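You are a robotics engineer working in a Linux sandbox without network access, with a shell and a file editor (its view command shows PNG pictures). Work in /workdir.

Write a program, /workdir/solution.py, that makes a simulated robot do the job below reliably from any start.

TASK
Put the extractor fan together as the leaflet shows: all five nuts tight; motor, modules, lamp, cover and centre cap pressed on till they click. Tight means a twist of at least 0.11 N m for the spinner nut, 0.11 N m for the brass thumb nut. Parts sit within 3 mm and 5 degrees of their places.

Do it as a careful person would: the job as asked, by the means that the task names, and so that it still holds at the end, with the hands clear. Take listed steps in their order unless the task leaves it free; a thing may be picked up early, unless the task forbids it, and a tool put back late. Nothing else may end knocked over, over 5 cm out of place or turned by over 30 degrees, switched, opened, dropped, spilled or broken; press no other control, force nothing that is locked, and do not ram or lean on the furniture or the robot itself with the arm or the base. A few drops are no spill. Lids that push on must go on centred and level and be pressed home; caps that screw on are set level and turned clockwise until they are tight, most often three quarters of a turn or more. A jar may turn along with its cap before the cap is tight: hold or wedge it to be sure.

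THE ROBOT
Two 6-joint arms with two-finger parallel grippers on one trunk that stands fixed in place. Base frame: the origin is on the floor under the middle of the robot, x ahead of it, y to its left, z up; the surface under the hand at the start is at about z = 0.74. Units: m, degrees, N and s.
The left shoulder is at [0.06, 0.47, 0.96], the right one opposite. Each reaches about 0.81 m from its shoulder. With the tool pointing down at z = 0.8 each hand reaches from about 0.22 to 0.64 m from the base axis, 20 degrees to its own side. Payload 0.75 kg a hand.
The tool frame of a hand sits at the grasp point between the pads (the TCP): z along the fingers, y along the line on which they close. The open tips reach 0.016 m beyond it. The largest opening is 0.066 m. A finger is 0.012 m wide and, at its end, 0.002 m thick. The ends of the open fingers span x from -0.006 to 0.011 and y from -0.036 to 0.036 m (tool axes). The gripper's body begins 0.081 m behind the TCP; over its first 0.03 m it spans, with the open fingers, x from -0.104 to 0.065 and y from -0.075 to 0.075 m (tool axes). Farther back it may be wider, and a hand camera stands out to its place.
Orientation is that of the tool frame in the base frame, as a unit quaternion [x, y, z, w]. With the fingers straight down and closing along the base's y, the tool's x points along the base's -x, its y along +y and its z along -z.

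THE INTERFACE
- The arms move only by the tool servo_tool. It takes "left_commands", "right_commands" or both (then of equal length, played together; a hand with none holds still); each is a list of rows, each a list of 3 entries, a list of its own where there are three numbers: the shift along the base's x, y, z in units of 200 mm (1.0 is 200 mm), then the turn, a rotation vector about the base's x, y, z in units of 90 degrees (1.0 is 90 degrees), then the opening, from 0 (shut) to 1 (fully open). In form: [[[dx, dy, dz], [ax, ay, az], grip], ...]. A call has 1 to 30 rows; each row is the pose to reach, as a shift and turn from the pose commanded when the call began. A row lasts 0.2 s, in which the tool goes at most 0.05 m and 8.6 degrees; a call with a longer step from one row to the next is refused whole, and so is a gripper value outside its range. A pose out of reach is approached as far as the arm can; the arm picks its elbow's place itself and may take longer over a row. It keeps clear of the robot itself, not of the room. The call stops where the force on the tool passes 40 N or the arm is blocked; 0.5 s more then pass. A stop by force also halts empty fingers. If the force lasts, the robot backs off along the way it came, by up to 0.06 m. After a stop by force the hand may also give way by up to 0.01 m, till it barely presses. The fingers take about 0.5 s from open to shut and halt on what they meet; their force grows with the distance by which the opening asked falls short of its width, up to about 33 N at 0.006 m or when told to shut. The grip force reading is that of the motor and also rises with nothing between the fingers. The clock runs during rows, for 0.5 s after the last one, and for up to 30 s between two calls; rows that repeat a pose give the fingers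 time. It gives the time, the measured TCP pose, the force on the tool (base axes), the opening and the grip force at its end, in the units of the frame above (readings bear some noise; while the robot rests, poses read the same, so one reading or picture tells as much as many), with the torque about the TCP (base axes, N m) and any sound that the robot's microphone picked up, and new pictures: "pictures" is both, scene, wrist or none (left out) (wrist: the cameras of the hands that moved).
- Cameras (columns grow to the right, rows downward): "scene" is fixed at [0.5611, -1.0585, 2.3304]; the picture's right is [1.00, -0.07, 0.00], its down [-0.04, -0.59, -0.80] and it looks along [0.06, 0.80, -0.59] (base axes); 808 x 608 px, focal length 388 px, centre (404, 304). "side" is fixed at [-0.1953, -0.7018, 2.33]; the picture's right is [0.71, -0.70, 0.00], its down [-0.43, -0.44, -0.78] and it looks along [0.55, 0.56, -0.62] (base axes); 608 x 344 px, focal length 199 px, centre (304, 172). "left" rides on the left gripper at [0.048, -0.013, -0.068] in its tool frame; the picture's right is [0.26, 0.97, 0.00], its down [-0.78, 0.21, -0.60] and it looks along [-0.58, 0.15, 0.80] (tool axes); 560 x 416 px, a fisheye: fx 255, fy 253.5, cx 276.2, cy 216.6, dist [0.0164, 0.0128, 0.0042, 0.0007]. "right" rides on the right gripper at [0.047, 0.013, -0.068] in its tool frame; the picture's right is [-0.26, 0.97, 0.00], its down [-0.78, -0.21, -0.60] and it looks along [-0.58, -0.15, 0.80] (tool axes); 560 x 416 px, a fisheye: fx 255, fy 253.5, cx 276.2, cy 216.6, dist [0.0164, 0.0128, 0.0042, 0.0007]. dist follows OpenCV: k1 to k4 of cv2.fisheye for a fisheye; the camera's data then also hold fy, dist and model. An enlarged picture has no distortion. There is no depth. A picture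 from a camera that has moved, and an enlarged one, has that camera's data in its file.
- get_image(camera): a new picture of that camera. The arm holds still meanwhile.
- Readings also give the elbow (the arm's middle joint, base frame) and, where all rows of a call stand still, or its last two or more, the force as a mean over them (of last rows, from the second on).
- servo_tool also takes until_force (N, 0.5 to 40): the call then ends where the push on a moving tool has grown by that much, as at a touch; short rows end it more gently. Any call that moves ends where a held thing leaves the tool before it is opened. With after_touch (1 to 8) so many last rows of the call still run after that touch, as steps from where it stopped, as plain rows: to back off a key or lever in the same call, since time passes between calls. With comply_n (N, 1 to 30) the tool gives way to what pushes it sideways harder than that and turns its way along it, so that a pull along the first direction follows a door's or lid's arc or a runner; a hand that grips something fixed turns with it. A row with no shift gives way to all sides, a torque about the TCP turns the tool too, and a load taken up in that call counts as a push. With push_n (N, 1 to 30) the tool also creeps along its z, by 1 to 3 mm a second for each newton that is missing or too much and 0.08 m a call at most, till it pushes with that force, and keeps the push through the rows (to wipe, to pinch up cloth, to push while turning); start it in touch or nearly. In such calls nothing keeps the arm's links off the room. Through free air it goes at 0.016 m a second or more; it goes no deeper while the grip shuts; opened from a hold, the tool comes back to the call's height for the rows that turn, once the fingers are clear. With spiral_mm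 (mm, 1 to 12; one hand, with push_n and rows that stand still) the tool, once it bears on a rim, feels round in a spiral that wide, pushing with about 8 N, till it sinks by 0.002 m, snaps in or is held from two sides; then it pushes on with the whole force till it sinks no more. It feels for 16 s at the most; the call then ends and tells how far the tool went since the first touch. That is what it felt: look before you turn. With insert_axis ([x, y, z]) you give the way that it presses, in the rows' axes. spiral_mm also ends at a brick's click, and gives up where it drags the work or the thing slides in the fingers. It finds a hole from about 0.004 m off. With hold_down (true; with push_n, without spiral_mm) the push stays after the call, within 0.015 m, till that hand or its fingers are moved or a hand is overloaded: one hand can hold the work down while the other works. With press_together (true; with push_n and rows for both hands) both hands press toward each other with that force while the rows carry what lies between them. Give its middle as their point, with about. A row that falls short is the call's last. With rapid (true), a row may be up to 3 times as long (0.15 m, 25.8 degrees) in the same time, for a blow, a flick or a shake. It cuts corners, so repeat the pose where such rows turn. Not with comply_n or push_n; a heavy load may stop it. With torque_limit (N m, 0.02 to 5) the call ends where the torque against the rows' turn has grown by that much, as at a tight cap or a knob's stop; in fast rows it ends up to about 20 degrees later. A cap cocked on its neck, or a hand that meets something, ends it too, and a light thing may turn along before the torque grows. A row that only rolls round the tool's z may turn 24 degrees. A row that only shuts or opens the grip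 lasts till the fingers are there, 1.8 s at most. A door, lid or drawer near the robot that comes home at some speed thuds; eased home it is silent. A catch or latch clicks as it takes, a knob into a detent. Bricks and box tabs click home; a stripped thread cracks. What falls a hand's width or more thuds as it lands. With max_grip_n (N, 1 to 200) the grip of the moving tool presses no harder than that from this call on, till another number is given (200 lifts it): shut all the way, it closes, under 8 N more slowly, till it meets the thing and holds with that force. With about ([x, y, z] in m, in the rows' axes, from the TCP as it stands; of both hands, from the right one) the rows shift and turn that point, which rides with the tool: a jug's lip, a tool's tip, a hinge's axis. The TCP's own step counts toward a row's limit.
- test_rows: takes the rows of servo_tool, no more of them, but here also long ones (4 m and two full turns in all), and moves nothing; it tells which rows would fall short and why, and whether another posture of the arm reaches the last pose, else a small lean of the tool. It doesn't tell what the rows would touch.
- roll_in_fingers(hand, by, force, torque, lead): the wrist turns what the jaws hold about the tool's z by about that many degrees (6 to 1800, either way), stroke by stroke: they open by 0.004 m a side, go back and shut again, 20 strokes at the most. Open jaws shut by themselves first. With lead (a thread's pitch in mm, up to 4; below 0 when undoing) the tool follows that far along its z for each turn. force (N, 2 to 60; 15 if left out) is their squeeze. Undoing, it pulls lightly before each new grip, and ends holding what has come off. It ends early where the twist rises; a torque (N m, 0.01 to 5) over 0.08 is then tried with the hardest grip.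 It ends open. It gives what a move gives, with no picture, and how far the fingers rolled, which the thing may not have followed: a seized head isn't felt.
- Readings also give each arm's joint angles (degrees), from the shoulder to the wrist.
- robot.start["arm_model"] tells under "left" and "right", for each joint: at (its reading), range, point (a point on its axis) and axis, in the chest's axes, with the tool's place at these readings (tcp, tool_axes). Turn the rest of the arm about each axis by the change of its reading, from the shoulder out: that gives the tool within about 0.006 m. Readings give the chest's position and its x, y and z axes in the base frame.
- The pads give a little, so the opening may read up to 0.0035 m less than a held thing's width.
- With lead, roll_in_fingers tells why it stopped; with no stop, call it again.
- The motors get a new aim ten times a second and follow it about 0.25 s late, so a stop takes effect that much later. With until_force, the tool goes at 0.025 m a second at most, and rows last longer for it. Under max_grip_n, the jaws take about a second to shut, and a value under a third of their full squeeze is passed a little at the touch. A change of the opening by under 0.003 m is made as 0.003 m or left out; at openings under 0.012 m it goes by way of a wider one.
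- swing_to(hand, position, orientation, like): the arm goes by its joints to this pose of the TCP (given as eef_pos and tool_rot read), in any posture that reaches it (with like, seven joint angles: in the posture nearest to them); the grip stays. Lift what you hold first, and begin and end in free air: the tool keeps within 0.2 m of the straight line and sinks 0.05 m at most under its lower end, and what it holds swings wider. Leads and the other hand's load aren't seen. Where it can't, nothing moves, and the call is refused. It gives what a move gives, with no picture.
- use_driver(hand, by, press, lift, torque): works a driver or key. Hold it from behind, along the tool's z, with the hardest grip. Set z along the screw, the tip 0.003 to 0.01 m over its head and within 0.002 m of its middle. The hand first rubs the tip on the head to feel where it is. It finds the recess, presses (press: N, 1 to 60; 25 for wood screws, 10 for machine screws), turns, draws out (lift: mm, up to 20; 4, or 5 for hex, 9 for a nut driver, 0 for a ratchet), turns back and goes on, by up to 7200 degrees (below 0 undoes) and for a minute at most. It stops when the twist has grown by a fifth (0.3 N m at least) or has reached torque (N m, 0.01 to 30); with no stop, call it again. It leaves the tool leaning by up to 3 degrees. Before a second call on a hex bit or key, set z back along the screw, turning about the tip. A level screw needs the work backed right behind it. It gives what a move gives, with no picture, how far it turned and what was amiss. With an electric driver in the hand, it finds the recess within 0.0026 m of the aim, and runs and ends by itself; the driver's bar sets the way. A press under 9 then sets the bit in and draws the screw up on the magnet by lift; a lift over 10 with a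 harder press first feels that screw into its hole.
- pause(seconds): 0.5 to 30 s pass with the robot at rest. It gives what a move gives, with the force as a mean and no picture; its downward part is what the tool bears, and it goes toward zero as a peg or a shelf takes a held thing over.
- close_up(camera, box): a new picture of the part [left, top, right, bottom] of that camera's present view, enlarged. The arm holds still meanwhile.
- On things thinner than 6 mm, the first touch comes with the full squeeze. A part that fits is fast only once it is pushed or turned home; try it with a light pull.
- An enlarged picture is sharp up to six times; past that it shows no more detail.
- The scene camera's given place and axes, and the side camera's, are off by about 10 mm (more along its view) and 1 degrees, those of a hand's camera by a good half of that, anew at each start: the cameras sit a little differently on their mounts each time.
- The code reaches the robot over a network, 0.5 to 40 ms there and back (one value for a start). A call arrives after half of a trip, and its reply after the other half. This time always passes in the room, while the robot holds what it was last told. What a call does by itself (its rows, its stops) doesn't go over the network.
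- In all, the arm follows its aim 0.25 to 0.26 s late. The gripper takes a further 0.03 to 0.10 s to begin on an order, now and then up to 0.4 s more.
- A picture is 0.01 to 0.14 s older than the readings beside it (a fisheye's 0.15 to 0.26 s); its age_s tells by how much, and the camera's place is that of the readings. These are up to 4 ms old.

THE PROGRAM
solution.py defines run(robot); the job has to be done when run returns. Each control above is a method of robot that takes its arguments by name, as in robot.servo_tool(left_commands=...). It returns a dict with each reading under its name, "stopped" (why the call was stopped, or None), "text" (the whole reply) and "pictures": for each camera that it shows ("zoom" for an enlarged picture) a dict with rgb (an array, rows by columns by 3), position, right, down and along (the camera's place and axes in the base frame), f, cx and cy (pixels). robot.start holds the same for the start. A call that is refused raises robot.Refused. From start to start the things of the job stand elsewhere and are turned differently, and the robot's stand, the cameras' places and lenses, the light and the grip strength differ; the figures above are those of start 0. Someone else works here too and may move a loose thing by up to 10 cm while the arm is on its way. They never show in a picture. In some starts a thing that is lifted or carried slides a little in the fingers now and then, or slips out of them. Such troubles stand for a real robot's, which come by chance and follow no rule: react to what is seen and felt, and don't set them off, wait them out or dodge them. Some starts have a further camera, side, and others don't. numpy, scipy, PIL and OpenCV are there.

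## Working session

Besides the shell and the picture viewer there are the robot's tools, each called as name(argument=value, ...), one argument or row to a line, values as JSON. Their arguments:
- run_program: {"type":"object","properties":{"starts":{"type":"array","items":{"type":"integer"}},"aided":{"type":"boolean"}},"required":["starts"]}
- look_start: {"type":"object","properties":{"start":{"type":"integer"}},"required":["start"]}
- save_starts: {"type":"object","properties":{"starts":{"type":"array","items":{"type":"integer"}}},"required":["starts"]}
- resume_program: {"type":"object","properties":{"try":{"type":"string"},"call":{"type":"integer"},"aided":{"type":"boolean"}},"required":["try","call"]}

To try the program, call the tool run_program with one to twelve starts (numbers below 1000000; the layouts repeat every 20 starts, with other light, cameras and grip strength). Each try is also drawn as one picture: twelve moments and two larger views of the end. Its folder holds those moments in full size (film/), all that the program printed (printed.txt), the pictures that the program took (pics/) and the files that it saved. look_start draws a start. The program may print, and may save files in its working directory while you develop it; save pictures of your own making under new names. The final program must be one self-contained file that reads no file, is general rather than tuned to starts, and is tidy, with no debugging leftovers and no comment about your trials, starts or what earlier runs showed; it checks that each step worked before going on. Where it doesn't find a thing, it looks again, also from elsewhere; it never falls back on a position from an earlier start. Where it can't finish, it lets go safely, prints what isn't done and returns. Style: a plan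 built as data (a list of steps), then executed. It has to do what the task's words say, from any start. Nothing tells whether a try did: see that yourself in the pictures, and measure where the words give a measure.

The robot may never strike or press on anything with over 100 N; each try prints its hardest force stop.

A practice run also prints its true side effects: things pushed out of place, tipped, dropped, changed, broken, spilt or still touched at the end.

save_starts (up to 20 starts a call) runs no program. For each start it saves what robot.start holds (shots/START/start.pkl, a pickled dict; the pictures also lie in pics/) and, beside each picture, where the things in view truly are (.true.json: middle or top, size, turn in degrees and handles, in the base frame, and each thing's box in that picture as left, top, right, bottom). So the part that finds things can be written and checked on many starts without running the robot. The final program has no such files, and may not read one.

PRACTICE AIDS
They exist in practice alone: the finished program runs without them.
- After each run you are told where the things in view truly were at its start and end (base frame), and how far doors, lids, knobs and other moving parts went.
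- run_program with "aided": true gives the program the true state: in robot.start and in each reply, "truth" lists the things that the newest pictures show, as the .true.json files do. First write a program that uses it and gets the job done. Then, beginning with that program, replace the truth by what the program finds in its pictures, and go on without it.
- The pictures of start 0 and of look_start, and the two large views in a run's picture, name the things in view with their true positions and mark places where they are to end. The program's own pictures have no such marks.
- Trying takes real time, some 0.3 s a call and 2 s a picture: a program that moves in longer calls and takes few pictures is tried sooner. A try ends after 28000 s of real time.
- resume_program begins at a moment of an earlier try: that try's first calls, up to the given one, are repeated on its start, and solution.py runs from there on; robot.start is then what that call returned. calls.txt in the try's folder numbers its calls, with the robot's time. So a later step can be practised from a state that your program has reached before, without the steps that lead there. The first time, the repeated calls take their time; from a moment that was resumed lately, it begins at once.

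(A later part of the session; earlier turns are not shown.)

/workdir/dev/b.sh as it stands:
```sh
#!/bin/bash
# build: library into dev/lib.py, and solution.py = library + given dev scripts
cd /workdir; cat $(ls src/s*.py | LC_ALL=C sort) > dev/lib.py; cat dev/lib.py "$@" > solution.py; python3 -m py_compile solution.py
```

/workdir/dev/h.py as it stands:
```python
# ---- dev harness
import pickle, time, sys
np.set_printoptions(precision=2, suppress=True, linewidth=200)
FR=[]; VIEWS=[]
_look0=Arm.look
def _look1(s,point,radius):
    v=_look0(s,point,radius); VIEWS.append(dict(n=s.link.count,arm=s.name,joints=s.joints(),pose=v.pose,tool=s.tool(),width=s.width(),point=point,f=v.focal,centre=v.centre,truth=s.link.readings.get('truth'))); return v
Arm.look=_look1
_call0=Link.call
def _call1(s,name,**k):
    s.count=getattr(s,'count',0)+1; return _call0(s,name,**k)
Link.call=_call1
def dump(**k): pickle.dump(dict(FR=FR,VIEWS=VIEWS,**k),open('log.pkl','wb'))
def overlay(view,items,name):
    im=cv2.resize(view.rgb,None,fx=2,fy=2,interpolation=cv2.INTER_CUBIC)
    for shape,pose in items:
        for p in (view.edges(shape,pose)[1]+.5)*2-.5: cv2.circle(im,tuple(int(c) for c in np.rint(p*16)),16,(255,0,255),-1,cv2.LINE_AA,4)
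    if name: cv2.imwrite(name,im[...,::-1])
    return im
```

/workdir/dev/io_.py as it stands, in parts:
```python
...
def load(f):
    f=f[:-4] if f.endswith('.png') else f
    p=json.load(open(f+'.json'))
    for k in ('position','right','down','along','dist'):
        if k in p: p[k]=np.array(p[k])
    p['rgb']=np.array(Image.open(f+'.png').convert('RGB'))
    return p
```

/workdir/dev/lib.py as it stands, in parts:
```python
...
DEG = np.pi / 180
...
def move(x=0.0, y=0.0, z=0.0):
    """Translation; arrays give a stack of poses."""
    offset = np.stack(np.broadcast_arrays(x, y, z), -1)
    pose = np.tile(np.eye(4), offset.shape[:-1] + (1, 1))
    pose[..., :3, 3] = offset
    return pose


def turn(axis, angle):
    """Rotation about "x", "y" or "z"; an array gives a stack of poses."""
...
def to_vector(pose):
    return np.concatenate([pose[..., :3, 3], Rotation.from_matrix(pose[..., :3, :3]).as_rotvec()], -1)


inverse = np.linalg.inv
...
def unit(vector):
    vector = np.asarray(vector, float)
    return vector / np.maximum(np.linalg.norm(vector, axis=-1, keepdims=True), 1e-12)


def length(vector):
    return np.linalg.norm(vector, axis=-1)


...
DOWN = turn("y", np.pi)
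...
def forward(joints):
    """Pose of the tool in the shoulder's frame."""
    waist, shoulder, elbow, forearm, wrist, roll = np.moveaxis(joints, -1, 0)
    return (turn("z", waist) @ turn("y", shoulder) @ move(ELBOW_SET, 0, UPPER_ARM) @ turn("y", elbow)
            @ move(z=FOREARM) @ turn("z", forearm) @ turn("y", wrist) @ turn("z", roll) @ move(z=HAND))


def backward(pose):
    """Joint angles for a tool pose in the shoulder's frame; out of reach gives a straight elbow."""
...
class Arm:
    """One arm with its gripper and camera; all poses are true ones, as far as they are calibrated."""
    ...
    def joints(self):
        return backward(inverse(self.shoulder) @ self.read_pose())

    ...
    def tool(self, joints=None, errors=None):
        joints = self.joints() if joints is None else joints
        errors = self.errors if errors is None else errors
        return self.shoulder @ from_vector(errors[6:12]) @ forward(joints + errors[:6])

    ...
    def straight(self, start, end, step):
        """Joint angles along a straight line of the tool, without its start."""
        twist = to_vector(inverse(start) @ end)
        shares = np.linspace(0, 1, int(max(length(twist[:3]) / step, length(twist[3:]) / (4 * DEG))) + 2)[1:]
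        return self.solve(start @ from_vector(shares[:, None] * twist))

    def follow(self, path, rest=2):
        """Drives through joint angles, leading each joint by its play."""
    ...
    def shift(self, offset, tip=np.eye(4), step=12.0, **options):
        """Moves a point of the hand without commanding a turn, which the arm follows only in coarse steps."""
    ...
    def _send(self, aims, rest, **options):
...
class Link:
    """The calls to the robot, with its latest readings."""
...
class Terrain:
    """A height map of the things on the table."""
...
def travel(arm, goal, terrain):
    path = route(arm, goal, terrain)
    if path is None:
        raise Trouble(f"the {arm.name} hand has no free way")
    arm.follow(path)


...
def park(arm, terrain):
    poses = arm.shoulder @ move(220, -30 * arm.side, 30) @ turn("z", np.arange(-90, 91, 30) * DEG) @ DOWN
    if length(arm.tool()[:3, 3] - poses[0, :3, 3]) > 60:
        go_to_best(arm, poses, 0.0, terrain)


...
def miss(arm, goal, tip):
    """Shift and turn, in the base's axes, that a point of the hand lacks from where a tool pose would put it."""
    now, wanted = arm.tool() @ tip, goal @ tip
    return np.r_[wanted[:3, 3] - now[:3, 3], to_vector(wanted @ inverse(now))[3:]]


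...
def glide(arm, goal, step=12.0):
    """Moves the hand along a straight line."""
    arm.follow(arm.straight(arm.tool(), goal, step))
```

resume_program(
  try="020_start0",
  call=39,
  aided=true,
)

```text
start 0: the program ran to its end; ended at 181 s after 49 calls; force stops 0; side effects: xf spinner is still touched; picture: runs/022_start0/film.png
truly, at the start (base frame, m): fan housing middle [0.442, -0.027, 0.779], turned -2.0 degrees; impeller middle [0.349, 0.444, 0.761], turned 164.0 degrees; fan grille middle [0.486, 0.338, 0.761], turned 177.0 degrees; fan motor middle [0.321, 0.216, 0.78], turned -125.0 degrees; spinner nut middle [0.534, 0.189, 0.758], turned 126.0 degrees; timer module middle [0.4, -0.192, 0.764], turned 178.0 degrees; humidity sensor middle [0.322, -0.421, 0.764], turned -19.0 degrees; pilot lamp middle [0.528, -0.367, 0.761], turned 161.0 degrees; terminal cover middle [0.381, -0.351, 0.767], turned -99.0 degrees; brass thumb nut middle [0.354, 0.291, 0.755], turned 48.0 degrees; brass thumb nut middle [0.468, 0.169, 0.75], turned 173.0 degrees; brass thumb nut middle [0.531, -0.23, 0.755], turned 30.0 degrees; brass thumb nut middle [0.577, -0.34, 0.755], turned -90.0 degrees; brass centre cap middle [0.303, -0.175, 0.752], turned 33.0 degrees; fan fittings board middle [0.433, -0.327, 0.744], turned -93.0 degrees; fan parts board middle [0.435, 0.319, 0.744], turned -93.0 degrees
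truly, at the end (base frame, m): fan housing middle [0.37, -0.018, 0.779], turned -58.0 degrees; impeller middle [0.355, 0.009, 0.789], turned 56.0 degrees; fan grille middle [0.486, 0.338, 0.761], turned 177.0 degrees; fan motor middle [0.354, 0.008, 0.778], turned 48.0 degrees; spinner nut middle [0.362, 0.007, 0.816], turned -50.0 degrees; timer module middle [0.4, -0.192, 0.764], turned 178.0 degrees; humidity sensor middle [0.322, -0.421, 0.764], turned -19.0 degrees; pilot lamp middle [0.528, -0.367, 0.761], turned 161.0 degrees; terminal cover middle [0.381, -0.351, 0.767], turned -99.0 degrees; brass thumb nut middle [0.354, 0.291, 0.755], turned 48.0 degrees; brass thumb nut middle [0.468, 0.169, 0.75], turned 173.0 degrees; brass thumb nut middle [0.531, -0.23, 0.755], turned 30.0 degrees; brass thumb nut middle [0.577, -0.34, 0.755], turned -90.0 degrees; brass centre cap middle [0.303, -0.175, 0.752], turned 33.0 degrees; fan fittings board middle [0.433, -0.327, 0.744], turned -93.0 degrees; fan parts board middle [0.435, 0.319, 0.744], turned -93.0 degrees
    reply 77.9 ['the left tool went since the first touch: [-0.0048, 0.006, -0.0148]', 'heard: snap', 'stopped in row 3 (left hand): it sank and bears again, or is held from two sides; the commanded pose is now the measured one']
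   pushed [-2.11  0.12 -0.7 ] lean 0.8 F [11.3, -16.2, 3.4] w 38.9
  check 0.54 0.58 [-29.98  -0.04   5.81] lean 0.0
   truth fan housing [0.371, -0.019, 0.779] -58.0 0
   truth fan motor [0.355, 0.007, 0.778] 48.0 0
SAVED motor_in call 44
impeller seen 0.68 [343.65 439.76 747.96] lean 0.4
impeller seen 0.68 [343.84 439.84 747.89] lean 0.5
  cost 0.37 pitch 0
   grip miss [-0.24 -0.14 -0.65] F [-11.9, 0.3, 3.8] w 32.7
  hover part 0.57 [-0.37 -0.51  0.1 ] [ 0.22 -0.17 -0.13] housing 0.69 [ 0.48 -0.04 -1.21] [-0.16 -0.34  0.04]
   aligned [-0.33  0.05 25.11] lean 0.5 F [4.9, -9.2, 3.1] w 32.7
SAVED imp_hover call 59
    reply 128.1 ['the left tool went since the first touch: [-0.0004, 0.0008, -0.0018]']
   pushed [ 0.19 -0.47 -2.11] lean 1.3 F [-15.4, 17.5, 13.2] w 32.7
   truth fan housing [0.37, -0.018, 0.779] -58.0 0
   truth impeller [0.355, 0.009, 0.789] 62.0 1
  check 0.66 0.58 [-30.01   0.66  36.46] lean 0.2
   truth fan housing [0.37, -0.018, 0.779] -58.0 0
   truth impeller [0.355, 0.009, 0.789] 56.0 0
SAVED imp_in call 65
spinner nut seen 0.47 [524.41 184.32 748.67] lean 0.2
spinner nut seen 0.47 [524.26 183.87 749.38] lean 0.2
  cost 0.78 pitch 0
   grip miss [-0.5   0.58  0.14] F [-9.1, 6.4, 3.7] w 23.0
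  hover part 0.40 [ 0.14 -0.54  0.17] [-1.57 -0.21 -0.  ] housing 0.65 [ 0.53 -0.08 -0.71] [0.04 0.05 0.09]
   aligned [-0.05  1.01 15.89] lean 1.3 F [-10.9, 16.6, -2.3] w 23.0
SAVED sp_hover call 86
    reply 180.8 ['the left tool went since the first touch: [0.0032, 0.0026, -0.0034]']
   pushed [6.65 4.77 4.64] lean 3.5 F [-3.0, 9.4, 5.7] w 23.0
   truth fan housing [0.37, -0.018, 0.779] -58.0 0
   truth spinner nut [0.362, 0.007, 0.816] -50.0 19
SAVED sp_on call 88
```

```bash
cd /workdir; cat > dev/e9.py <<'E'
def run(robot):
    link=Link(robot); arm=Arm(link,'left'); T=Terrain([]); park(Arm(link,'right'),T)
    def raw(d,wig):
        j=arm.joints(); p=arm.tool()[:3,3]; a=backward(move(*d)@forward(arm.aim)); arm._send([a+np.r_[0,0,0,0,0,wig*DEG],a],0)
        print(np.array(d,float).round(1),(arm.tool()[:3,3]-p).round(1),'lead',((arm.aim-arm.joints())/DEG).round(2),link.readings['left_joint angles'][1:6:2])
    goal=move(345,0,900)@turn('z',-1.)@DOWN; r=unit([285,-470,0]); t=np.array([-r[1],r[0],0])
    travel(arm,move(z=50)@goal,T); glide(arm,move(z=10)@goal)
    for k in range(8): raw([0,0,-1],4)
    for k in range(8): raw(r,4)
    for k in range(5): raw(t,4)
    for k in range(5): raw(-t,4)
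    print('no wiggle')
    for k in range(6): raw([0,0,0],0)
E
dev/b.sh dev/h.py dev/e9.py
```

```text
(no output)
```

run_program(
  starts=[0],
  aided=true,
)

```text
start 0: the program ran to its end; ended at 37 s after 35 calls; force stops 0; side effects: none; picture: runs/023_start0/film.png
truly, at the start (base frame, m): fan housing middle [0.442, -0.027, 0.779], turned -2.0 degrees; impeller middle [0.349, 0.444, 0.761], turned 164.0 degrees; fan grille middle [0.486, 0.338, 0.761], turned 177.0 degrees; fan motor middle [0.321, 0.216, 0.78], turned -125.0 degrees; spinner nut middle [0.534, 0.189, 0.758], turned 126.0 degrees; timer module middle [0.4, -0.192, 0.764], turned 178.0 degrees; humidity sensor middle [0.322, -0.421, 0.764], turned -19.0 degrees; pilot lamp middle [0.528, -0.367, 0.761], turned 161.0 degrees; terminal cover middle [0.381, -0.351, 0.767], turned -99.0 degrees; brass thumb nut middle [0.354, 0.291, 0.755], turned 48.0 degrees; brass thumb nut middle [0.468, 0.169, 0.75], turned 173.0 degrees; brass thumb nut middle [0.531, -0.23, 0.755], turned 30.0 degrees; brass thumb nut middle [0.577, -0.34, 0.755], turned -90.0 degrees; brass centre cap middle [0.303, -0.175, 0.752], turned 33.0 degrees; fan fittings board middle [0.433, -0.327, 0.744], turned -93.0 degrees; fan parts board middle [0.435, 0.319, 0.744], turned -93.0 degrees
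truly, at the end (base frame, m): fan housing middle [0.442, -0.027, 0.779], turned -2.0 degrees; impeller middle [0.349, 0.444, 0.761], turned 164.0 degrees; fan grille middle [0.486, 0.338, 0.761], turned 177.0 degrees; fan motor middle [0.321, 0.216, 0.78], turned -125.0 degrees; spinner nut middle [0.534, 0.189, 0.758], turned 126.0 degrees; timer module middle [0.4, -0.192, 0.764], turned 178.0 degrees; humidity sensor middle [0.322, -0.421, 0.764], turned -19.0 degrees; pilot lamp middle [0.528, -0.367, 0.761], turned 161.0 degrees; terminal cover middle [0.381, -0.351, 0.767], turned -99.0 degrees; brass thumb nut middle [0.354, 0.291, 0.755], turned 48.0 degrees; brass thumb nut middle [0.468, 0.169, 0.75], turned 173.0 degrees; brass thumb nut middle [0.531, -0.23, 0.755], turned 30.0 degrees; brass thumb nut middle [0.577, -0.34, 0.755], turned -90.0 degrees; brass centre cap middle [0.303, -0.175, 0.752], turned 33.0 degrees; fan fittings board middle [0.433, -0.327, 0.744], turned -93.0 degrees; fan parts board middle [0.435, 0.319, 0.744], turned -93.0 degrees
[-0.14  0.19 -1.49  0.19  0.35 -0.42] [44.7, 51.4, 84.1]
[ 0.  0. -1.] [-0.3  0.5 -2. ] lead [-0.16  0.22 -1.74  0.25  0.47 -0.6 ] [44.7, 51.7, 84.0]
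[ 0.  0. -1.] [ 0.2 -0.3 -0.5] lead [-0.12  0.32 -1.84  0.13  0.66 -0.55] [44.7, 51.9, 83.6]
[ 0.5 -0.9  0. ] [-0.2  1.2  0.6] lead [-0.12  0.49 -2.04  0.    0.23 -0.12] [44.7, 51.7, 84.1]
[ 0.5 -0.9  0. ] [ 0.7 -1.7 -0.2] lead [-0.09  0.26 -1.66  0.    0.07 -0.51] [45.2, 50.8, 84.6]
[ 0.5 -0.9  0. ] [ 0.3 -0.9  0.4] lead [-0.09  0.21 -1.48  0.06 -0.15 -0.36] [45.5, 50.2, 84.9]
[ 0.5 -0.9  0. ] [ 0.3 -1.2  0.1] lead [-0.05  0.17 -1.38  0.06 -0.21 -0.47] [45.9, 49.4, 85.4]
[ 0.5 -0.9  0. ] [ 0.9 -0.5  0. ] lead [-0.1   0.48 -1.96  0.05  0.32 -0.52] [46.0, 49.3, 85.2]
[ 0.5 -0.9  0. ] [ 0.  -1.   0.1] lead [-0.05  0.54 -2.06  0.05  0.35 -0.31] [46.3, 48.7, 85.5]
[ 0.5 -0.9  0. ] [ 0.5 -1.  -0.6] lead [-0.09  0.46 -2.02  0.2   0.36 -0.21] [46.6, 48.3, 85.6]
[ 0.5 -0.9  0. ] [ 0.6 -0.4  0.1] lead [-0.07  0.63 -2.33  0.05  0.53 -0.33] [46.8, 47.8, 85.8]
[0.9 0.5 0. ] [-0.2 -0.4  0. ] lead [ 0.02  0.51 -2.1   0.2   0.38 -0.51] [46.9, 47.6, 86.0]
[0.9 0.5 0. ] [ 1.  -0.7 -0.1] lead [ 0.11  0.38 -1.87  0.09  0.48 -0.41] [46.9, 47.6, 85.7]
[0.9 0.5 0. ] [0.5 0.3 0.1] lead [ 0.15  0.38 -1.85  0.08  0.46 -0.11] [47.0, 47.5, 85.7]
[0.9 0.5 0. ] [1.8 1.2 0.1] lead [-0.02  0.36 -1.8   0.24  0.39 -0.46] [47.0, 47.5, 85.8]
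[0.9 0.5 0. ] [ 1.1  0.2 -0.1] lead [ 0.04  0.11 -1.35  0.04  0.07 -0.22] [47.2, 47.1, 86.1]
[-0.9 -0.5 -0. ] [-0.1 -0.1 -0.1] lead [-0.08  0.16 -1.46  0.14  0.19 -0.35] [47.2, 47.1, 86.1]
[-0.9 -0.5 -0. ] [-0.2 -0.1 -0.1] lead [-0.16  0.16 -1.48  0.14  0.21 -0.43] [47.2, 47.1, 86.1]
[-0.9 -0.5 -0. ] [-0.5 -0.4  0. ] lead [-0.23  0.2  -1.55  0.24  0.3  -0.51] [47.2, 47.1, 86.1]
[-0.9 -0.5 -0. ] [-1.7 -0.5 -0.1] lead [-0.05  0.15 -1.48 -0.05  0.11 -0.05] [47.2, 47.1, 86.2]
[-0.9 -0.5 -0. ] [-0.5 -0.3 -0.1] lead [-0.13  0.21 -1.62  0.05  0.24 -0.39] [47.2, 47.0, 86.2]
no wiggle
[0. 0. 0.] [-0.3 -0.1  0. ] lead [-0.1   0.24 -1.66  0.05  0.26 -0.21] [47.3, 47.0, 86.2]
[0. 0. 0.] [ 0.   0.  -0.1] lead [-0.1   0.23 -1.68  0.05  0.28 -0.21] [47.3, 47.0, 86.2]
[0. 0. 0.] [-0.1 -0.1  0. ] lead [-0.09  0.22 -1.66  0.05  0.27 -0.19] [47.3, 47.0, 86.2]
[0. 0. 0.] [ 0.  -0.  -0.1] lead [-0.09  0.22 -1.67  0.05  0.29 -0.19] [47.3, 47.0, 86.2]
[0. 0. 0.] [-0.1 -0.  -0.1] lead [-0.08  0.23 -1.72  0.05  0.32 -0.18] [47.3, 47.0, 86.2]
[0. 0. 0.] [ 0.  -0.1 -0.1] lead [-0.07  0.2  -1.68  0.05  0.31 -0.18] [47.3, 47.0, 86.2]
```

```bash
cd /workdir; head -12 runs/023_start0/printed.txt
```

```text
[ 0.  0. -1.] [-0.8  0.4 -4.3] lead [-0.24  0.14 -1.4   0.26 -0.04 -0.52] [44.5, 50.7, 85.3]
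[ 0.  0. -1.] [ 0.6 -1.1 -0.8] lead [-0.19  0.24 -1.54  0.13  0.45 -0.46] [44.6, 50.7, 84.9]
[ 0.  0. -1.] [-0.7  0.8 -3.3] lead [-0.17  0.21 -1.93  0.15  0.62 -0.45] [44.6, 51.3, 84.4]
[ 0.  0. -1.] [-0.3  0.2  0. ] lead [-0.14  0.17 -1.67  0.1   0.23 -0.31] [44.6, 51.3, 84.6]
[ 0.  0. -1.] [ 0.5 -0.6 -0.3] lead [-0.15  0.22 -1.62  0.09  0.4  -0.67] [44.6, 51.3, 84.3]
[ 0.  0. -1.] [-0.2 -0.5 -0.6] lead [-0.14  0.19 -1.49  0.19  0.35 -0.42] [44.7, 51.4, 84.1]
[ 0.  0. -1.] [-0.3  0.5 -2. ] lead [-0.16  0.22 -1.74  0.25  0.47 -0.6 ] [44.7, 51.7, 84.0]
[ 0.  0. -1.] [ 0.2 -0.3 -0.5] lead [-0.12  0.32 -1.84  0.13  0.66 -0.55] [44.7, 51.9, 83.6]
[ 0.5 -0.9  0. ] [-0.2  1.2  0.6] lead [-0.12  0.49 -2.04  0.    0.23 -0.12] [44.7, 51.7, 84.1]
[ 0.5 -0.9  0. ] [ 0.7 -1.7 -0.2] lead [-0.09  0.26 -1.66  0.    0.07 -0.51] [45.2, 50.8, 84.6]
[ 0.5 -0.9  0. ] [ 0.3 -0.9  0.4] lead [-0.09  0.21 -1.48  0.06 -0.15 -0.36] [45.5, 50.2, 84.9]
[ 0.5 -0.9  0. ] [ 0.3 -1.2  0.1] lead [-0.05  0.17 -1.38  0.06 -0.21 -0.47] [45.9, 49.4, 85.4]
```

```bash
cd /workdir; cat runs/017_start0/printed.txt | cut -c1-250; echo; cat runs/016_start0/printed.txt | cut -c1-200 | head -30; tail -16 runs/016_start0/solution.py
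```

```text
t 1 0 4 8 9 13 16 18 19 21 21 35 35 36 36 37 37 38 38 39 39 38 38 |F 0 0 0 0 0 -1 -1 0 0 1 -1 -1 0 0 -1 -1 -1 -1 0 0 1 0
t 0 5 9 12 17 20 23 25 27 28 30 32 34 35 32 34 35 37 39 40 45 47 49 |F -15 -15 -14 -15 -13 -13 -11 -11 -10 -12 -13 -12 -12 -13 -15 -15 -9 -9 -11 -10 -11 -12
t 2 -3 -4 -12 -15 -17 -19 -21 -27 -29 -31 -33 -34 -37 -39 -40 -42 -48 -50 -52 -57 -58 -60 |F 5 5 5 5 5 3 5 5 4 4 5 4 3 3 4 4 4 4 4 4 4 4
r 2 4 -1 -5 -4 -4 -4 -4 -4 -4 -4 -4 -4 -4 -4 -4 -4 -4 -4 -4 -4 -4 -4 -4 -4 -4 -4 -4
r 2 5 -1 -1 -1 -1 -1 -1 -1 -1 -1 -1 -1 -1 0 0 0 0 1 0 -1 -1 -1 -1 -2 -2 -2 0
r 2 6 0 8 8 8 11 13 13 13 13 18 18 18 18 18 21 21 21 22 23 23 23 23 26 26 26 31
r 1 4 0 0 0 0 0 0 0 0 0 0 0 0 0 0 0 0 0 0 0 0 0 0 0 0 0 0
r 1 5 0 1 4 4 5 5 10 10 10 10 14 14 14 17 18 18 21 21 21 24 24 25 28 28 32 32
r 1 6 0 0 0 0 0 0 0 0 0 0 0 0 0 0 0 0 0 0 0 0 0 0 0 0 0 0

def overlay(view,items,name):
    im=cv2.resize(view.rgb,None,fx=2,fy=2,interpolation=cv2.INTER_CUBIC)
    for shape,pose in items:
        for p in (view.edges(shape,pose)[1]+.5)*2-.5: cv2.circle(im,tuple(int(c) for c in np.rint(p*16)),16,(255,0,255),-1,cv2.LINE_AA,4)
    if name: cv2.imwrite(name,im[...,::-1])
    return im
def run(robot):
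    link=Link(robot); arm=Arm(link,'left'); T=Terrain([]); park(Arm(link,'right'),T); LOG=[]
    def raw(dq,rest,n=1):
        arm._send(list(np.linspace(arm.aim,arm.aim+np.array(dq)*DEG,n+1)[1:]),rest,{}); LOG.append((arm.aim.copy(),arm.joints(),dict(link.readings)))
    travel(arm,move(350,20,900)@turn('z',-1.)@DOWN,T); s=np.array([1,1,1,1,-1,1.]); raw(4*s,2,3)
    for k in range(16): raw(.15*s,1)
    for k in range(8): raw(0*s,1)
    for j in range(6):
        for k in range(12): raw(.1*s*np.eye(6)[j],1)
    pickle.dump(LOG,open('log.pkl','wb'))
```

```bash
cd /workdir; cat > dev/e9.py <<'E'
def run(robot):
    link=Link(robot); arm=Arm(link,'left'); rng=np.random.default_rng(1); T=Terrain([]); tip=move(z=18); park(Arm(link,'right'),T); LOG=[]
    for R in (550,470,400):
      for k in range(6):
        az=-np.arccos(270/R)+rng.uniform(0,.1); r=np.array([np.cos(az),np.sin(az),0]); t=np.array([-r[1],r[0],0]); slant=np.array([0,0,1])+.2*r+.12*t
        goal=move(*(np.array([60,470,850])+R*r))@turn('z',rng.uniform(-2,0))@DOWN; out=[]
        def e(): m=-miss(arm,goal,tip); out.append('%.1f,%.1f,%.1f'%(m[:3]@r,m[:3]@t,m[2])); LOG.append((R,k,arm.aim.copy(),arm.joints(),m,dict(link.readings)))
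        travel(arm,move(*45*slant)@goal,T); glide(arm,move(*22*slant)@goal,6); e()
        for h in (12,7,4,2,.5):
            d=miss(arm,move(*h*slant)@goal,tip)[:3]; d[2]=min(d[2],-.5); arm.shift(d,tip); e()
        print(R,' '.join(out),'ang %.2f'%(length(miss(arm,goal,tip)[3:])/DEG))
    pickle.dump(LOG,open('log.pkl','wb'))
E
dev/b.sh dev/h.py dev/e9.py
```

```text
(no output)
```

run_program(
  starts=[0],
  aided=true,
)

```text
start 0: the program ran to its end; ended at 160 s after 127 calls; force stops 0; side effects: none; picture: runs/024_start0/film.png
truly, at the start (base frame, m): fan housing middle [0.442, -0.027, 0.779], turned -2.0 degrees; impeller middle [0.349, 0.444, 0.761], turned 164.0 degrees; fan grille middle [0.486, 0.338, 0.761], turned 177.0 degrees; fan motor middle [0.321, 0.216, 0.78], turned -125.0 degrees; spinner nut middle [0.534, 0.189, 0.758], turned 126.0 degrees; timer module middle [0.4, -0.192, 0.764], turned 178.0 degrees; humidity sensor middle [0.322, -0.421, 0.764], turned -19.0 degrees; pilot lamp middle [0.528, -0.367, 0.761], turned 161.0 degrees; terminal cover middle [0.381, -0.351, 0.767], turned -99.0 degrees; brass thumb nut middle [0.354, 0.291, 0.755], turned 48.0 degrees; brass thumb nut middle [0.468, 0.169, 0.75], turned 173.0 degrees; brass thumb nut middle [0.531, -0.23, 0.755], turned 30.0 degrees; brass thumb nut middle [0.577, -0.34, 0.755], turned -90.0 degrees; brass centre cap middle [0.303, -0.175, 0.752], turned 33.0 degrees; fan fittings board middle [0.433, -0.327, 0.744], turned -93.0 degrees; fan parts board middle [0.435, 0.319, 0.744], turned -93.0 degrees
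truly, at the end (base frame, m): fan housing middle [0.442, -0.027, 0.779], turned -2.0 degrees; impeller middle [0.349, 0.444, 0.761], turned 164.0 degrees; fan grille middle [0.486, 0.338, 0.761], turned 177.0 degrees; fan motor middle [0.321, 0.216, 0.78], turned -125.0 degrees; spinner nut middle [0.534, 0.189, 0.758], turned 126.0 degrees; timer module middle [0.4, -0.192, 0.764], turned 178.0 degrees; humidity sensor middle [0.322, -0.421, 0.764], turned -19.0 degrees; pilot lamp middle [0.528, -0.367, 0.761], turned 161.0 degrees; terminal cover middle [0.381, -0.351, 0.767], turned -99.0 degrees; brass thumb nut middle [0.354, 0.291, 0.755], turned 48.0 degrees; brass thumb nut middle [0.468, 0.169, 0.75], turned 173.0 degrees; brass thumb nut middle [0.531, -0.23, 0.755], turned 30.0 degrees; brass thumb nut middle [0.577, -0.34, 0.755], turned -90.0 degrees; brass centre cap middle [0.303, -0.175, 0.752], turned 33.0 degrees; fan parts board middle [0.435, 0.319, 0.744], turned -93.0 degrees; fan fittings board middle [0.433, -0.327, 0.744], turned -93.0 degrees
550 5.8,4.0,18.1 3.8,1.8,18.0 1.4,0.0,12.6 -1.1,0.2,-0.4 0.5,0.3,1.3 -0.1,0.3,8.3 ang 1.17
550 8.4,2.7,30.3 2.2,1.6,10.6 0.9,0.4,7.1 -1.7,0.4,-6.0 1.0,0.3,-5.9 -0.4,0.3,-7.0 ang 1.25
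550 7.4,3.5,26.0 1.6,1.1,13.6 1.4,0.6,9.6 0.4,0.4,4.7 0.9,-0.1,2.9 0.7,-0.3,3.3 ang 0.25
550 4.0,4.0,20.2 2.5,1.0,11.6 1.5,0.3,6.9 1.1,0.3,4.3 1.4,0.4,3.4 -0.6,0.3,-1.3 ang 0.74
550 6.3,3.5,25.2 1.0,1.9,10.4 0.9,-0.1,-0.6 -0.4,-0.8,-2.9 0.9,1.4,-5.9 -1.5,1.1,-5.9 ang 0.40
550 5.3,3.4,25.5 4.4,1.3,22.7 3.6,1.4,16.0 3.1,0.4,14.4 2.0,-0.3,11.3 -3.7,0.0,-11.5 ang 0.31
470 3.9,2.6,24.2 3.9,2.5,17.4 0.9,0.7,8.3 0.6,0.7,4.8 -0.1,0.0,0.5 -0.4,-0.1,-1.2 ang 0.29
470 6.8,2.6,25.9 -0.1,2.3,6.5 -0.2,0.9,6.6 1.7,0.1,7.1 5.1,0.1,7.0 0.3,0.1,-2.6 ang 1.96
470 6.0,3.2,26.7 2.9,1.3,16.0 2.0,1.4,7.9 0.2,0.9,3.6 0.3,0.8,1.8 0.2,0.2,0.3 ang 1.31
470 7.1,3.3,25.5 -0.2,1.3,6.3 3.1,0.6,6.0 1.9,0.3,5.8 -2.0,0.5,-2.4 -1.3,0.0,-4.0 ang 1.42
470 5.8,3.1,23.8 1.8,1.5,13.6 2.9,0.5,11.5 1.6,0.5,5.8 1.1,0.3,2.3 0.2,0.3,0.3 ang 1.18
470 4.8,3.1,24.0 2.1,1.6,10.1 2.8,0.5,10.1 3.9,0.1,8.3 3.4,0.0,8.1 -0.2,-0.1,0.8 ang 1.47
400 4.1,3.8,27.0 1.8,1.6,12.2 2.0,1.6,7.5 0.2,0.4,3.6 -0.1,0.1,1.0 -0.2,0.0,0.8 ang 0.46
400 6.9,1.9,26.6 3.5,1.5,13.9 1.1,1.0,7.4 1.1,0.6,3.3 0.2,-0.0,2.1 0.0,0.2,1.4 ang 1.20
400 7.3,3.4,28.6 3.3,0.9,12.6 0.4,0.6,7.6 1.0,0.6,3.3 0.8,0.3,2.5 0.2,-0.7,0.9 ang 0.88
400 6.9,2.5,27.3 2.9,1.7,12.5 1.2,1.4,7.7 0.9,0.1,3.6 1.0,0.2,2.0 -0.7,-0.1,0.1 ang 1.05
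400 4.9,3.3,25.0 1.7,2.8,15.0 2.0,0.7,7.2 0.3,0.5,3.4 0.0,-0.2,2.2 0.7,-0.0,0.3 ang 0.85
400 6.4,3.1,27.9 2.3,1.9,13.5 1.4,0.2,6.6 0.6,0.3,3.7 1.0,0.7,1.8 -0.0,0.2,0.1 ang 0.45
```

```bash
cd /workdir; cat > dev/a9.py <<'E'
import sys; sys.path.insert(0,'dev')
from lib import *
import pickle
np.set_printoptions(precision=2,suppress=True,linewidth=200)
L=pickle.load(open('runs/024_start0/log.pkl','rb'))
rows=[]
for R,k,aim,q,m,r in L:
    P=forward(q); J=np.array([np.r_[(forward(q+1e-6*e)[:3,3]-P[:3,3])/1e-3,to_vector(forward(q+1e-6*e)@inverse(P))[3:]/1e-6] for e in np.eye(6)])
    F=r.get('left_mean force',r['left_wrist_force'])
    tau=J@np.r_[r['left_wrist_force'],r['left_moment']]
    rows.append(np.r_[R,k,(aim-q)/DEG,tau,q/DEG])
A=np.array(rows)
for i,a in enumerate(A):
    if a[1]<3 and a[0]!=400: print(a[:2],'lead',a[2:8],'tau',a[8:14],'dq',(a[14:20]-A[i-1,14:20])[[1,2,4]])
for j in range(6):
    for R in(550,470,400):
        s=A[:,0]==R; c=np.polyfit(A[s,2+j],A[s,8+j],1); print(j,R,c,np.std(A[s,8+j]-np.polyval(c,A[s,2+j])).round(3),np.std(A[s,8+j]).round(3))
E
python3 dev/a9.py
```

```text
[550.   0.] lead [-0.19  0.5  -2.2  -0.11  0.95 -0.14] tau [ 0.09 -3.49 -4.38  0.12 -2.29  0.  ] dq [ 27.9  -53.17  25.52]
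[550.   0.] lead [-0.23 -0.11 -2.15 -0.09  0.94 -0.42] tau [0.22 1.88 2.61 0.19 1.42 0.05] dq [ 0.07 -0.11  0.61]
[550.   0.] lead [-0.17 -0.69 -1.62 -0.03  0.68 -0.48] tau [ 0.34 -2.58 -5.51  0.21 -3.82  0.04] dq [-0.04  1.13 -0.77]
[550.   0.] lead [ 0.1  -0.51 -1.74 -0.13  0.68 -0.07] tau [-0.47 -2.43 -5.34 -0.11 -3.64 -0.  ] dq [ 0.03  2.49 -2.58]
[550.   0.] lead [ 0.08  0.38 -2.82 -0.09  1.12 -0.1 ] tau [-0.33  4.03  6.63  0.01  4.04 -0.  ] dq [ 0.05 -0.43  0.13]
[550.   0.] lead [ 0.05 -0.02 -3.1  -0.08  1.23 -0.13] tau [ 0.12  4.04  5.46  0.11  3.01 -0.01] dq [-0.01 -1.35  1.93]
[550.   1.] lead [-0.22 -1.45 -1.42 -0.02  0.24 -0.33] tau [ 0.63 -2.23 -6.3   0.32 -4.95  0.04] dq [-0.35 -3.61  2.4 ]
[550.   1.] lead [-0.27 -1.82 -1.04  0.09  0.17 -0.41] tau [ 0.18 -2.03 -7.01  0.11 -5.41  0.  ] dq [-0.64  5.02 -4.32]
[550.   1.] lead [-0.22 -1.75 -1.18  0.09  0.23 -0.36] tau [ 0.31 -2.2  -6.93  0.19 -5.2   0.02] dq [-0.12  0.92 -0.8 ]
[550.   1.] lead [-0.19 -1.54 -1.3   0.02  0.46 -0.31] tau [ 0.2  -1.37 -6.17  0.19 -4.74  0.09] dq [-0.11  2.8  -3.  ]
[550.   1.] lead [-0.2  -0.52 -1.43  0.05  0.24 -0.34] tau [ 0.21 -2.2  -4.95  0.11 -3.25  0.  ] dq [ 0.04 -0.08 -0.62]
[550.   1.] lead [-0.23 -1.28 -1.45  0.02  0.76 -0.36] tau [ 0.22 -1.71 -6.14  0.15 -4.91  0.05] dq [-0.02  0.26  0.02]
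[550.   2.] lead [-0.26  0.48 -1.02  0.14  0.23  0.18] tau [ 0.75 -3.45 -3.1   0.14 -1.09 -0.03] dq [ 0.83 -8.04  7.93]
[550.   2.] lead [-0.27 -0.37 -1.37  0.28  0.36 -0.12] tau [-0.35 -2.92 -4.79 -0.24 -2.95 -0.02] dq [ 0.14  2.14 -1.2 ]
[550.   2.] lead [-0.21 -0.06 -1.45  0.18  0.33 -0.04] tau [ 0.52 -3.14 -4.69  0.12 -2.71  0.04] dq [-0.05  0.88 -1.03]
[550.   2.] lead [-0.2   0.06 -1.55  0.18  0.31 -0.03] tau [ 0.74 -2.54 -4.05  0.25 -2.38  0.04] dq [ 0.01  0.94 -0.95]
[550.   2.] lead [-0.16  0.22 -1.67  0.18  0.53  0.  ] tau [-0.33 -0.73 -0.26 -0.2   0.18  0.  ] dq [ 0.01  0.34 -0.6 ]
[550.   2.] lead [-0.14  0.64 -2.52  0.23  0.85  0.01] tau [0.11 3.19 6.72 0.01 4.57 0.03] dq [ 0.02 -0.12  0.2 ]
[470.   0.] lead [-0.16 -0.29 -0.65  0.02 -0.34 -0.08] tau [ 0.04 -2.3  -4.48  0.15 -2.12  0.04] dq [-17.22  24.05  -6.73]
[470.   0.] lead [-0.31  0.28 -0.51  0.08 -0.4  -0.36] tau [ 0.39 -2.39 -2.96  0.22 -0.95  0.02] dq [ 0.12  1.22 -1.98]
[470.   0.] lead [-0.29  0.58 -0.77  0.1  -0.28 -0.38] tau [-0.2  -2.61 -3.07  0.04 -0.92  0.07] dq [ 0.12  1.72 -2.  ]
[470.   0.] lead [-0.32  0.79 -0.97  0.11 -0.12 -0.42] tau [ 0.54 -2.45 -2.45  0.37 -0.56  0.08] dq [ 0.15  0.5  -0.8 ]
[470.   0.] lead [-0.29  0.54 -0.86  0.09 -0.31 -0.37] tau [-0.01 -2.44 -2.6   0.11 -0.68  0.06] dq [ 0.47  0.1  -0.25]
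[470.   0.] lead [-0.26  0.65 -1.91  0.06  0.31 -0.33] tau [0.56 2.12 6.35 0.34 3.49 0.08] dq [ 0.31 -0.18  0.2 ]
[470.   1.] lead [-0.2  -1.58 -0.43  0.19 -0.58 -0.33] tau [ 0.22 -0.85 -5.41  0.   -3.46 -0.02] dq [-0.9  -4.16  5.19]
[470.   1.] lead [-0.34 -0.93 -0.58  0.25 -0.57 -0.6 ] tau [ 0.74 -1.06 -4.82  0.23 -2.85 -0.01] dq [ 0.03  4.04 -4.58]
[470.   1.] lead [-0.34 -0.07 -1.5   0.26 -0.51 -0.61] tau [ 0.3   2.1   4.31  0.04  2.4  -0.03] dq [-0.02  0.02  0.  ]
[470.   1.] lead [-0.29  0.31 -1.51  0.23 -0.52 -0.45] tau [ 0.75  1.87  5.52  0.22  3.43 -0.  ] dq [ 0.05 -0.2  -0.22]
[470.   1.] lead [-0.26  0.49 -0.77  0.21 -0.45 -0.41] tau [ 0.32 -2.11 -1.31  0.07  0.11 -0.  ] dq [-0.04  0.11 -1.05]
[470.   1.] lead [-0.26  0.16 -0.87  0.21 -0.03 -0.42] tau [ 0.17 -1.99 -3.27 -0.   -1.35  0.01] dq [ 0.05  1.99 -2.04]
[470.   2.] lead [-0.28  0.05 -0.62  0.36 -0.12  0.12] tau [ 0.11 -2.76 -3.55 -0.06 -1.24 -0.06] dq [-0.72 -5.    6.91]
[470.   2.] lead [-0.27  0.52 -0.6   0.36 -0.24 -0.04] tau [ 0.56 -2.88 -2.87  0.12 -0.71 -0.03] dq [ 0.06  2.14 -2.56]
[470.   2.] lead [-0.32  0.57 -0.5   0.32 -0.29 -0.08] tau [ 0.16 -2.65 -2.78 -0.02 -0.71 -0.02] dq [ 0.46  0.93 -1.49]
[470.   2.] lead [-0.39  0.56 -0.58  0.37 -0.31 -0.18] tau [ 0.07 -2.63 -2.43 -0.06 -0.47 -0.02] dq [ 0.15  0.66 -0.7 ]
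[470.   2.] lead [-0.44  0.64 -0.75  0.33 -0.1  -0.3 ] tau [ 0.54 -2.6  -2.6   0.12 -0.59 -0.03] dq [ 0.1   0.21 -0.42]
[470.   2.] lead [-0.51  0.64 -0.8   0.46 -0.02 -0.43] tau [ 0.59 -2.4  -2.64  0.17 -0.75 -0.01] dq [ 0.09  0.17 -0.3 ]
0 550 [-1.27 -0.03] 0.264 0.312
0 470 [-1.27 -0.07] 0.248 0.266
0 400 [-0.85 -0.09] 0.206 0.221
1 550 [ 0.35 -1.49] 1.934 1.956
1 470 [-0.61 -1.5 ] 1.399 1.453
1 400 [-0.31 -2.14] 0.279 0.282
2 550 [ -5.29 -11.84] 2.082 3.616
2 470 [-7.53 -8.59] 1.453 2.94
2 400 [-1.24 -3.1 ] 0.419 0.443
3 550 [0.04 0.08] 0.143 0.143
3 470 [-0.33  0.17] 0.112 0.124
3 400 [-0.36  0.17] 0.106 0.115
4 550 [ 5.29 -4.77] 1.74 2.532
4 470 [ 1.45 -0.51] 1.639 1.667
4 400 [-0.26 -0.63] 0.22 0.224
5 550 [-0.11  0.  ] 0.03 0.036
5 470 [-0.09 -0.01] 0.041 0.043
5 400 [-0.1   0.01] 0.037 0.042
```

```bash
cd /workdir; cat > dev/e9.py <<'E'
from scipy.optimize import lsq_linear
def nudge(arm,err,tip,trend):
    q=arm.joints(); P=arm.tool(q)@tip; Q=arm.tool(q+1e-5*np.eye(6))@tip
    J=np.c_[Q[:,:3,3]-P[:3,3],to_vector(Q@inverse(P))[:,3:]].T/1e-5
    W=np.r_[[1/.1]*2,1/.3,[1/(1.5*DEG)]*3]; A=np.r_[J*W[:,None],np.eye(6)/(2*DEG)]; b=np.r_[err*W,np.zeros(6)]
    lo,hi=np.full(6,-1.),np.full(6,1.)
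    for j in(1,2): (lo if trend[j]>0 else hi)[j]=0
    dq=lsq_linear(A,b,(lo,hi),method='bvls').x
    rev=(dq*trend<0)&(abs(dq)>.03*DEG); dq[(dq*trend<0)&~rev]=0
    arm._send([arm.aim+dq+rev*np.sign(dq)*np.array([.2,0,0,.15,.3,.1])*DEG],1); trend[rev]*=-1
    return dq
def run(robot):
    link=Link(robot); arm=Arm(link,'left'); rng=np.random.default_rng(1); T=Terrain([]); tip=move(z=18); park(Arm(link,'right'),T); LOG=[]
    for R in (550,490,420):
      for k in range(7):
        az=-np.arccos(270/R)+rng.uniform(0,.1); r=np.array([np.cos(az),np.sin(az),0]); t=np.array([-r[1],r[0],0]); slant=np.array([0,0,1])+.03*r+.12*t
        goal=move(*(np.array([60,470,845])+R*r))@turn('z',rng.uniform(-2,0))@DOWN; out=[]
        def e(dq): m=-miss(arm,goal,tip); out.append('%.1f,%.1f,%.1f'%(m[:3]@r,m[:3]@t,m[2])); LOG.append((R,k,arm.aim.copy(),arm.joints(),m,dq))
        travel(arm,move(*55*slant)@goal,T); path=arm.straight(arm.tool(),move(*22*slant)@goal,6); arm.follow(path); trend=np.sign(path[-1]-path[-2]); trend[1:3]=1; e(0*trend)
        for h in (12,7,4,2,.5):
            d=miss(arm,move(*h*slant)@goal,tip); d[2]=min(d[2],-.5); e(nudge(arm,d,tip,trend))
        print(R,' '.join(out),'ang %.2f'%(length(miss(arm,goal,tip)[3:])/DEG))
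    pickle.dump(LOG,open('log.pkl','wb'))
E
dev/b.sh dev/h.py dev/e9.py
```

```text
(no output)
```

run_program(
  starts=[0],
  aided=true,
)

```text
start 0: the program ran to its end; ended at 189 s after 148 calls; force stops 0; side effects: none; picture: runs/025_start0/film.png
truly, at the start (base frame, m): fan housing middle [0.442, -0.027, 0.779], turned -2.0 degrees; impeller middle [0.349, 0.444, 0.761], turned 164.0 degrees; fan grille middle [0.486, 0.338, 0.761], turned 177.0 degrees; fan motor middle [0.321, 0.216, 0.78], turned -125.0 degrees; spinner nut middle [0.534, 0.189, 0.758], turned 126.0 degrees; timer module middle [0.4, -0.192, 0.764], turned 178.0 degrees; humidity sensor middle [0.322, -0.421, 0.764], turned -19.0 degrees; pilot lamp middle [0.528, -0.367, 0.761], turned 161.0 degrees; terminal cover middle [0.381, -0.351, 0.767], turned -99.0 degrees; brass thumb nut middle [0.354, 0.291, 0.755], turned 48.0 degrees; brass thumb nut middle [0.468, 0.169, 0.75], turned 173.0 degrees; brass thumb nut middle [0.531, -0.23, 0.755], turned 30.0 degrees; brass thumb nut middle [0.577, -0.34, 0.755], turned -90.0 degrees; brass centre cap middle [0.303, -0.175, 0.752], turned 33.0 degrees; fan fittings board middle [0.433, -0.327, 0.744], turned -93.0 degrees; fan parts board middle [0.435, 0.319, 0.744], turned -93.0 degrees
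truly, at the end (base frame, m): fan housing middle [0.442, -0.027, 0.779], turned -2.0 degrees; impeller middle [0.349, 0.444, 0.761], turned 164.0 degrees; fan grille middle [0.486, 0.338, 0.761], turned 177.0 degrees; fan motor middle [0.321, 0.216, 0.78], turned -125.0 degrees; spinner nut middle [0.534, 0.189, 0.758], turned 126.0 degrees; timer module middle [0.4, -0.192, 0.764], turned 178.0 degrees; humidity sensor middle [0.322, -0.421, 0.764], turned -19.0 degrees; pilot lamp middle [0.528, -0.367, 0.761], turned 161.0 degrees; terminal cover middle [0.381, -0.351, 0.767], turned -99.0 degrees; brass thumb nut middle [0.354, 0.291, 0.755], turned 48.0 degrees; brass thumb nut middle [0.468, 0.169, 0.75], turned 173.0 degrees; brass thumb nut middle [0.531, -0.23, 0.755], turned 30.0 degrees; brass thumb nut middle [0.577, -0.34, 0.755], turned -90.0 degrees; brass centre cap middle [0.303, -0.175, 0.752], turned 33.0 degrees; fan parts board middle [0.435, 0.319, 0.744], turned -93.0 degrees; fan fittings board middle [0.433, -0.327, 0.744], turned -93.0 degrees
550 3.0,2.7,23.4 -0.0,1.0,10.5 0.4,0.7,8.3 0.4,0.3,4.8 -1.7,0.2,-1.4 -0.8,0.1,-1.3 ang 0.81
550 4.8,3.3,33.4 0.0,1.3,11.4 0.1,1.2,7.7 0.4,0.6,4.2 0.3,0.6,2.2 0.1,-0.0,-0.1 ang 0.83
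550 3.4,2.8,28.5 0.6,0.8,17.9 -0.2,0.3,7.5 -2.4,0.2,0.2 -1.9,0.3,-2.0 2.1,-0.3,-2.2 ang 0.23
550 2.7,3.1,31.6 0.7,1.4,14.0 -0.7,0.5,5.8 -1.6,0.4,1.9 -0.4,-0.2,1.8 -0.3,-0.2,0.7 ang 0.63
550 2.4,3.6,26.5 1.2,0.6,19.2 0.3,0.4,5.7 -1.1,0.1,1.7 -0.1,-0.1,-0.2 -0.2,-0.2,-0.4 ang 0.69
550 2.1,3.9,31.8 0.5,0.9,14.3 -0.3,0.9,6.9 -2.2,0.4,-0.5 -0.1,0.4,-1.2 0.4,0.2,-1.2 ang 0.77
550 1.3,1.0,24.5 -0.2,0.9,20.4 3.6,0.9,18.9 0.6,0.5,5.5 -0.4,-0.3,3.0 -1.1,-0.2,-1.3 ang 0.49
490 3.6,4.0,30.1 -0.6,2.2,13.5 -0.1,1.4,6.5 -0.3,-0.2,3.1 0.4,-0.5,2.4 0.4,0.2,-1.0 ang 0.30
490 1.6,3.1,27.1 0.3,1.0,15.0 -0.6,1.0,6.2 -0.9,1.0,3.9 2.2,0.0,2.8 0.9,0.0,1.1 ang 0.15
490 4.6,3.1,31.2 -1.0,0.1,11.4 -0.4,0.7,6.6 0.7,0.6,4.8 0.4,0.1,2.6 -0.0,-0.1,0.5 ang 0.51
490 2.2,2.0,31.0 -0.6,1.9,14.1 0.4,1.1,6.6 0.5,-0.1,3.2 -0.1,0.7,1.6 0.7,-0.4,0.7 ang 0.57
490 2.5,1.4,28.8 0.8,1.7,12.8 0.3,-0.0,6.8 -0.9,0.4,2.9 -1.0,0.6,2.0 0.0,0.8,1.7 ang 0.42
490 3.0,3.8,30.1 -0.6,1.0,14.8 -1.4,0.7,4.4 0.4,0.2,3.9 1.4,0.2,2.7 1.2,1.2,1.6 ang 0.33
490 4.2,1.8,30.0 -0.2,0.7,11.8 0.1,0.5,8.4 0.8,0.7,4.0 0.1,1.3,1.6 -0.6,-0.2,0.3 ang 0.77
420 1.9,3.3,27.3 0.3,1.3,12.3 0.1,1.2,7.6 0.6,1.3,3.4 -0.7,0.2,1.6 -0.6,-0.2,0.3 ang 0.62
420 3.1,3.3,27.6 0.8,1.9,11.8 -0.2,1.5,7.7 0.3,-0.9,4.0 -0.1,-0.3,1.5 -0.6,0.1,0.6 ang 0.51
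420 2.1,2.4,28.6 -0.9,1.3,11.3 0.3,1.2,6.7 0.2,0.9,4.1 -0.4,-0.1,2.0 0.7,-0.6,0.8 ang 0.24
420 2.0,2.6,28.3 -0.4,1.4,11.9 -0.4,0.6,6.7 0.3,0.7,3.6 0.2,-0.2,2.2 0.7,-0.2,0.6 ang 0.36
420 3.1,2.6,28.3 0.6,1.4,12.1 0.0,0.2,7.1 -0.1,0.3,3.9 -0.4,0.3,2.0 -0.9,0.2,-0.7 ang 0.59
420 2.1,2.6,28.4 0.1,1.5,12.3 -0.5,1.1,6.9 0.7,0.8,4.2 -0.0,0.6,2.0 -0.1,-1.0,0.1 ang 0.38
420 3.3,1.9,27.9 -0.6,2.1,12.4 0.6,0.9,7.2 -0.3,0.8,4.1 -0.3,0.9,1.4 -0.5,0.0,0.0 ang 0.63
```

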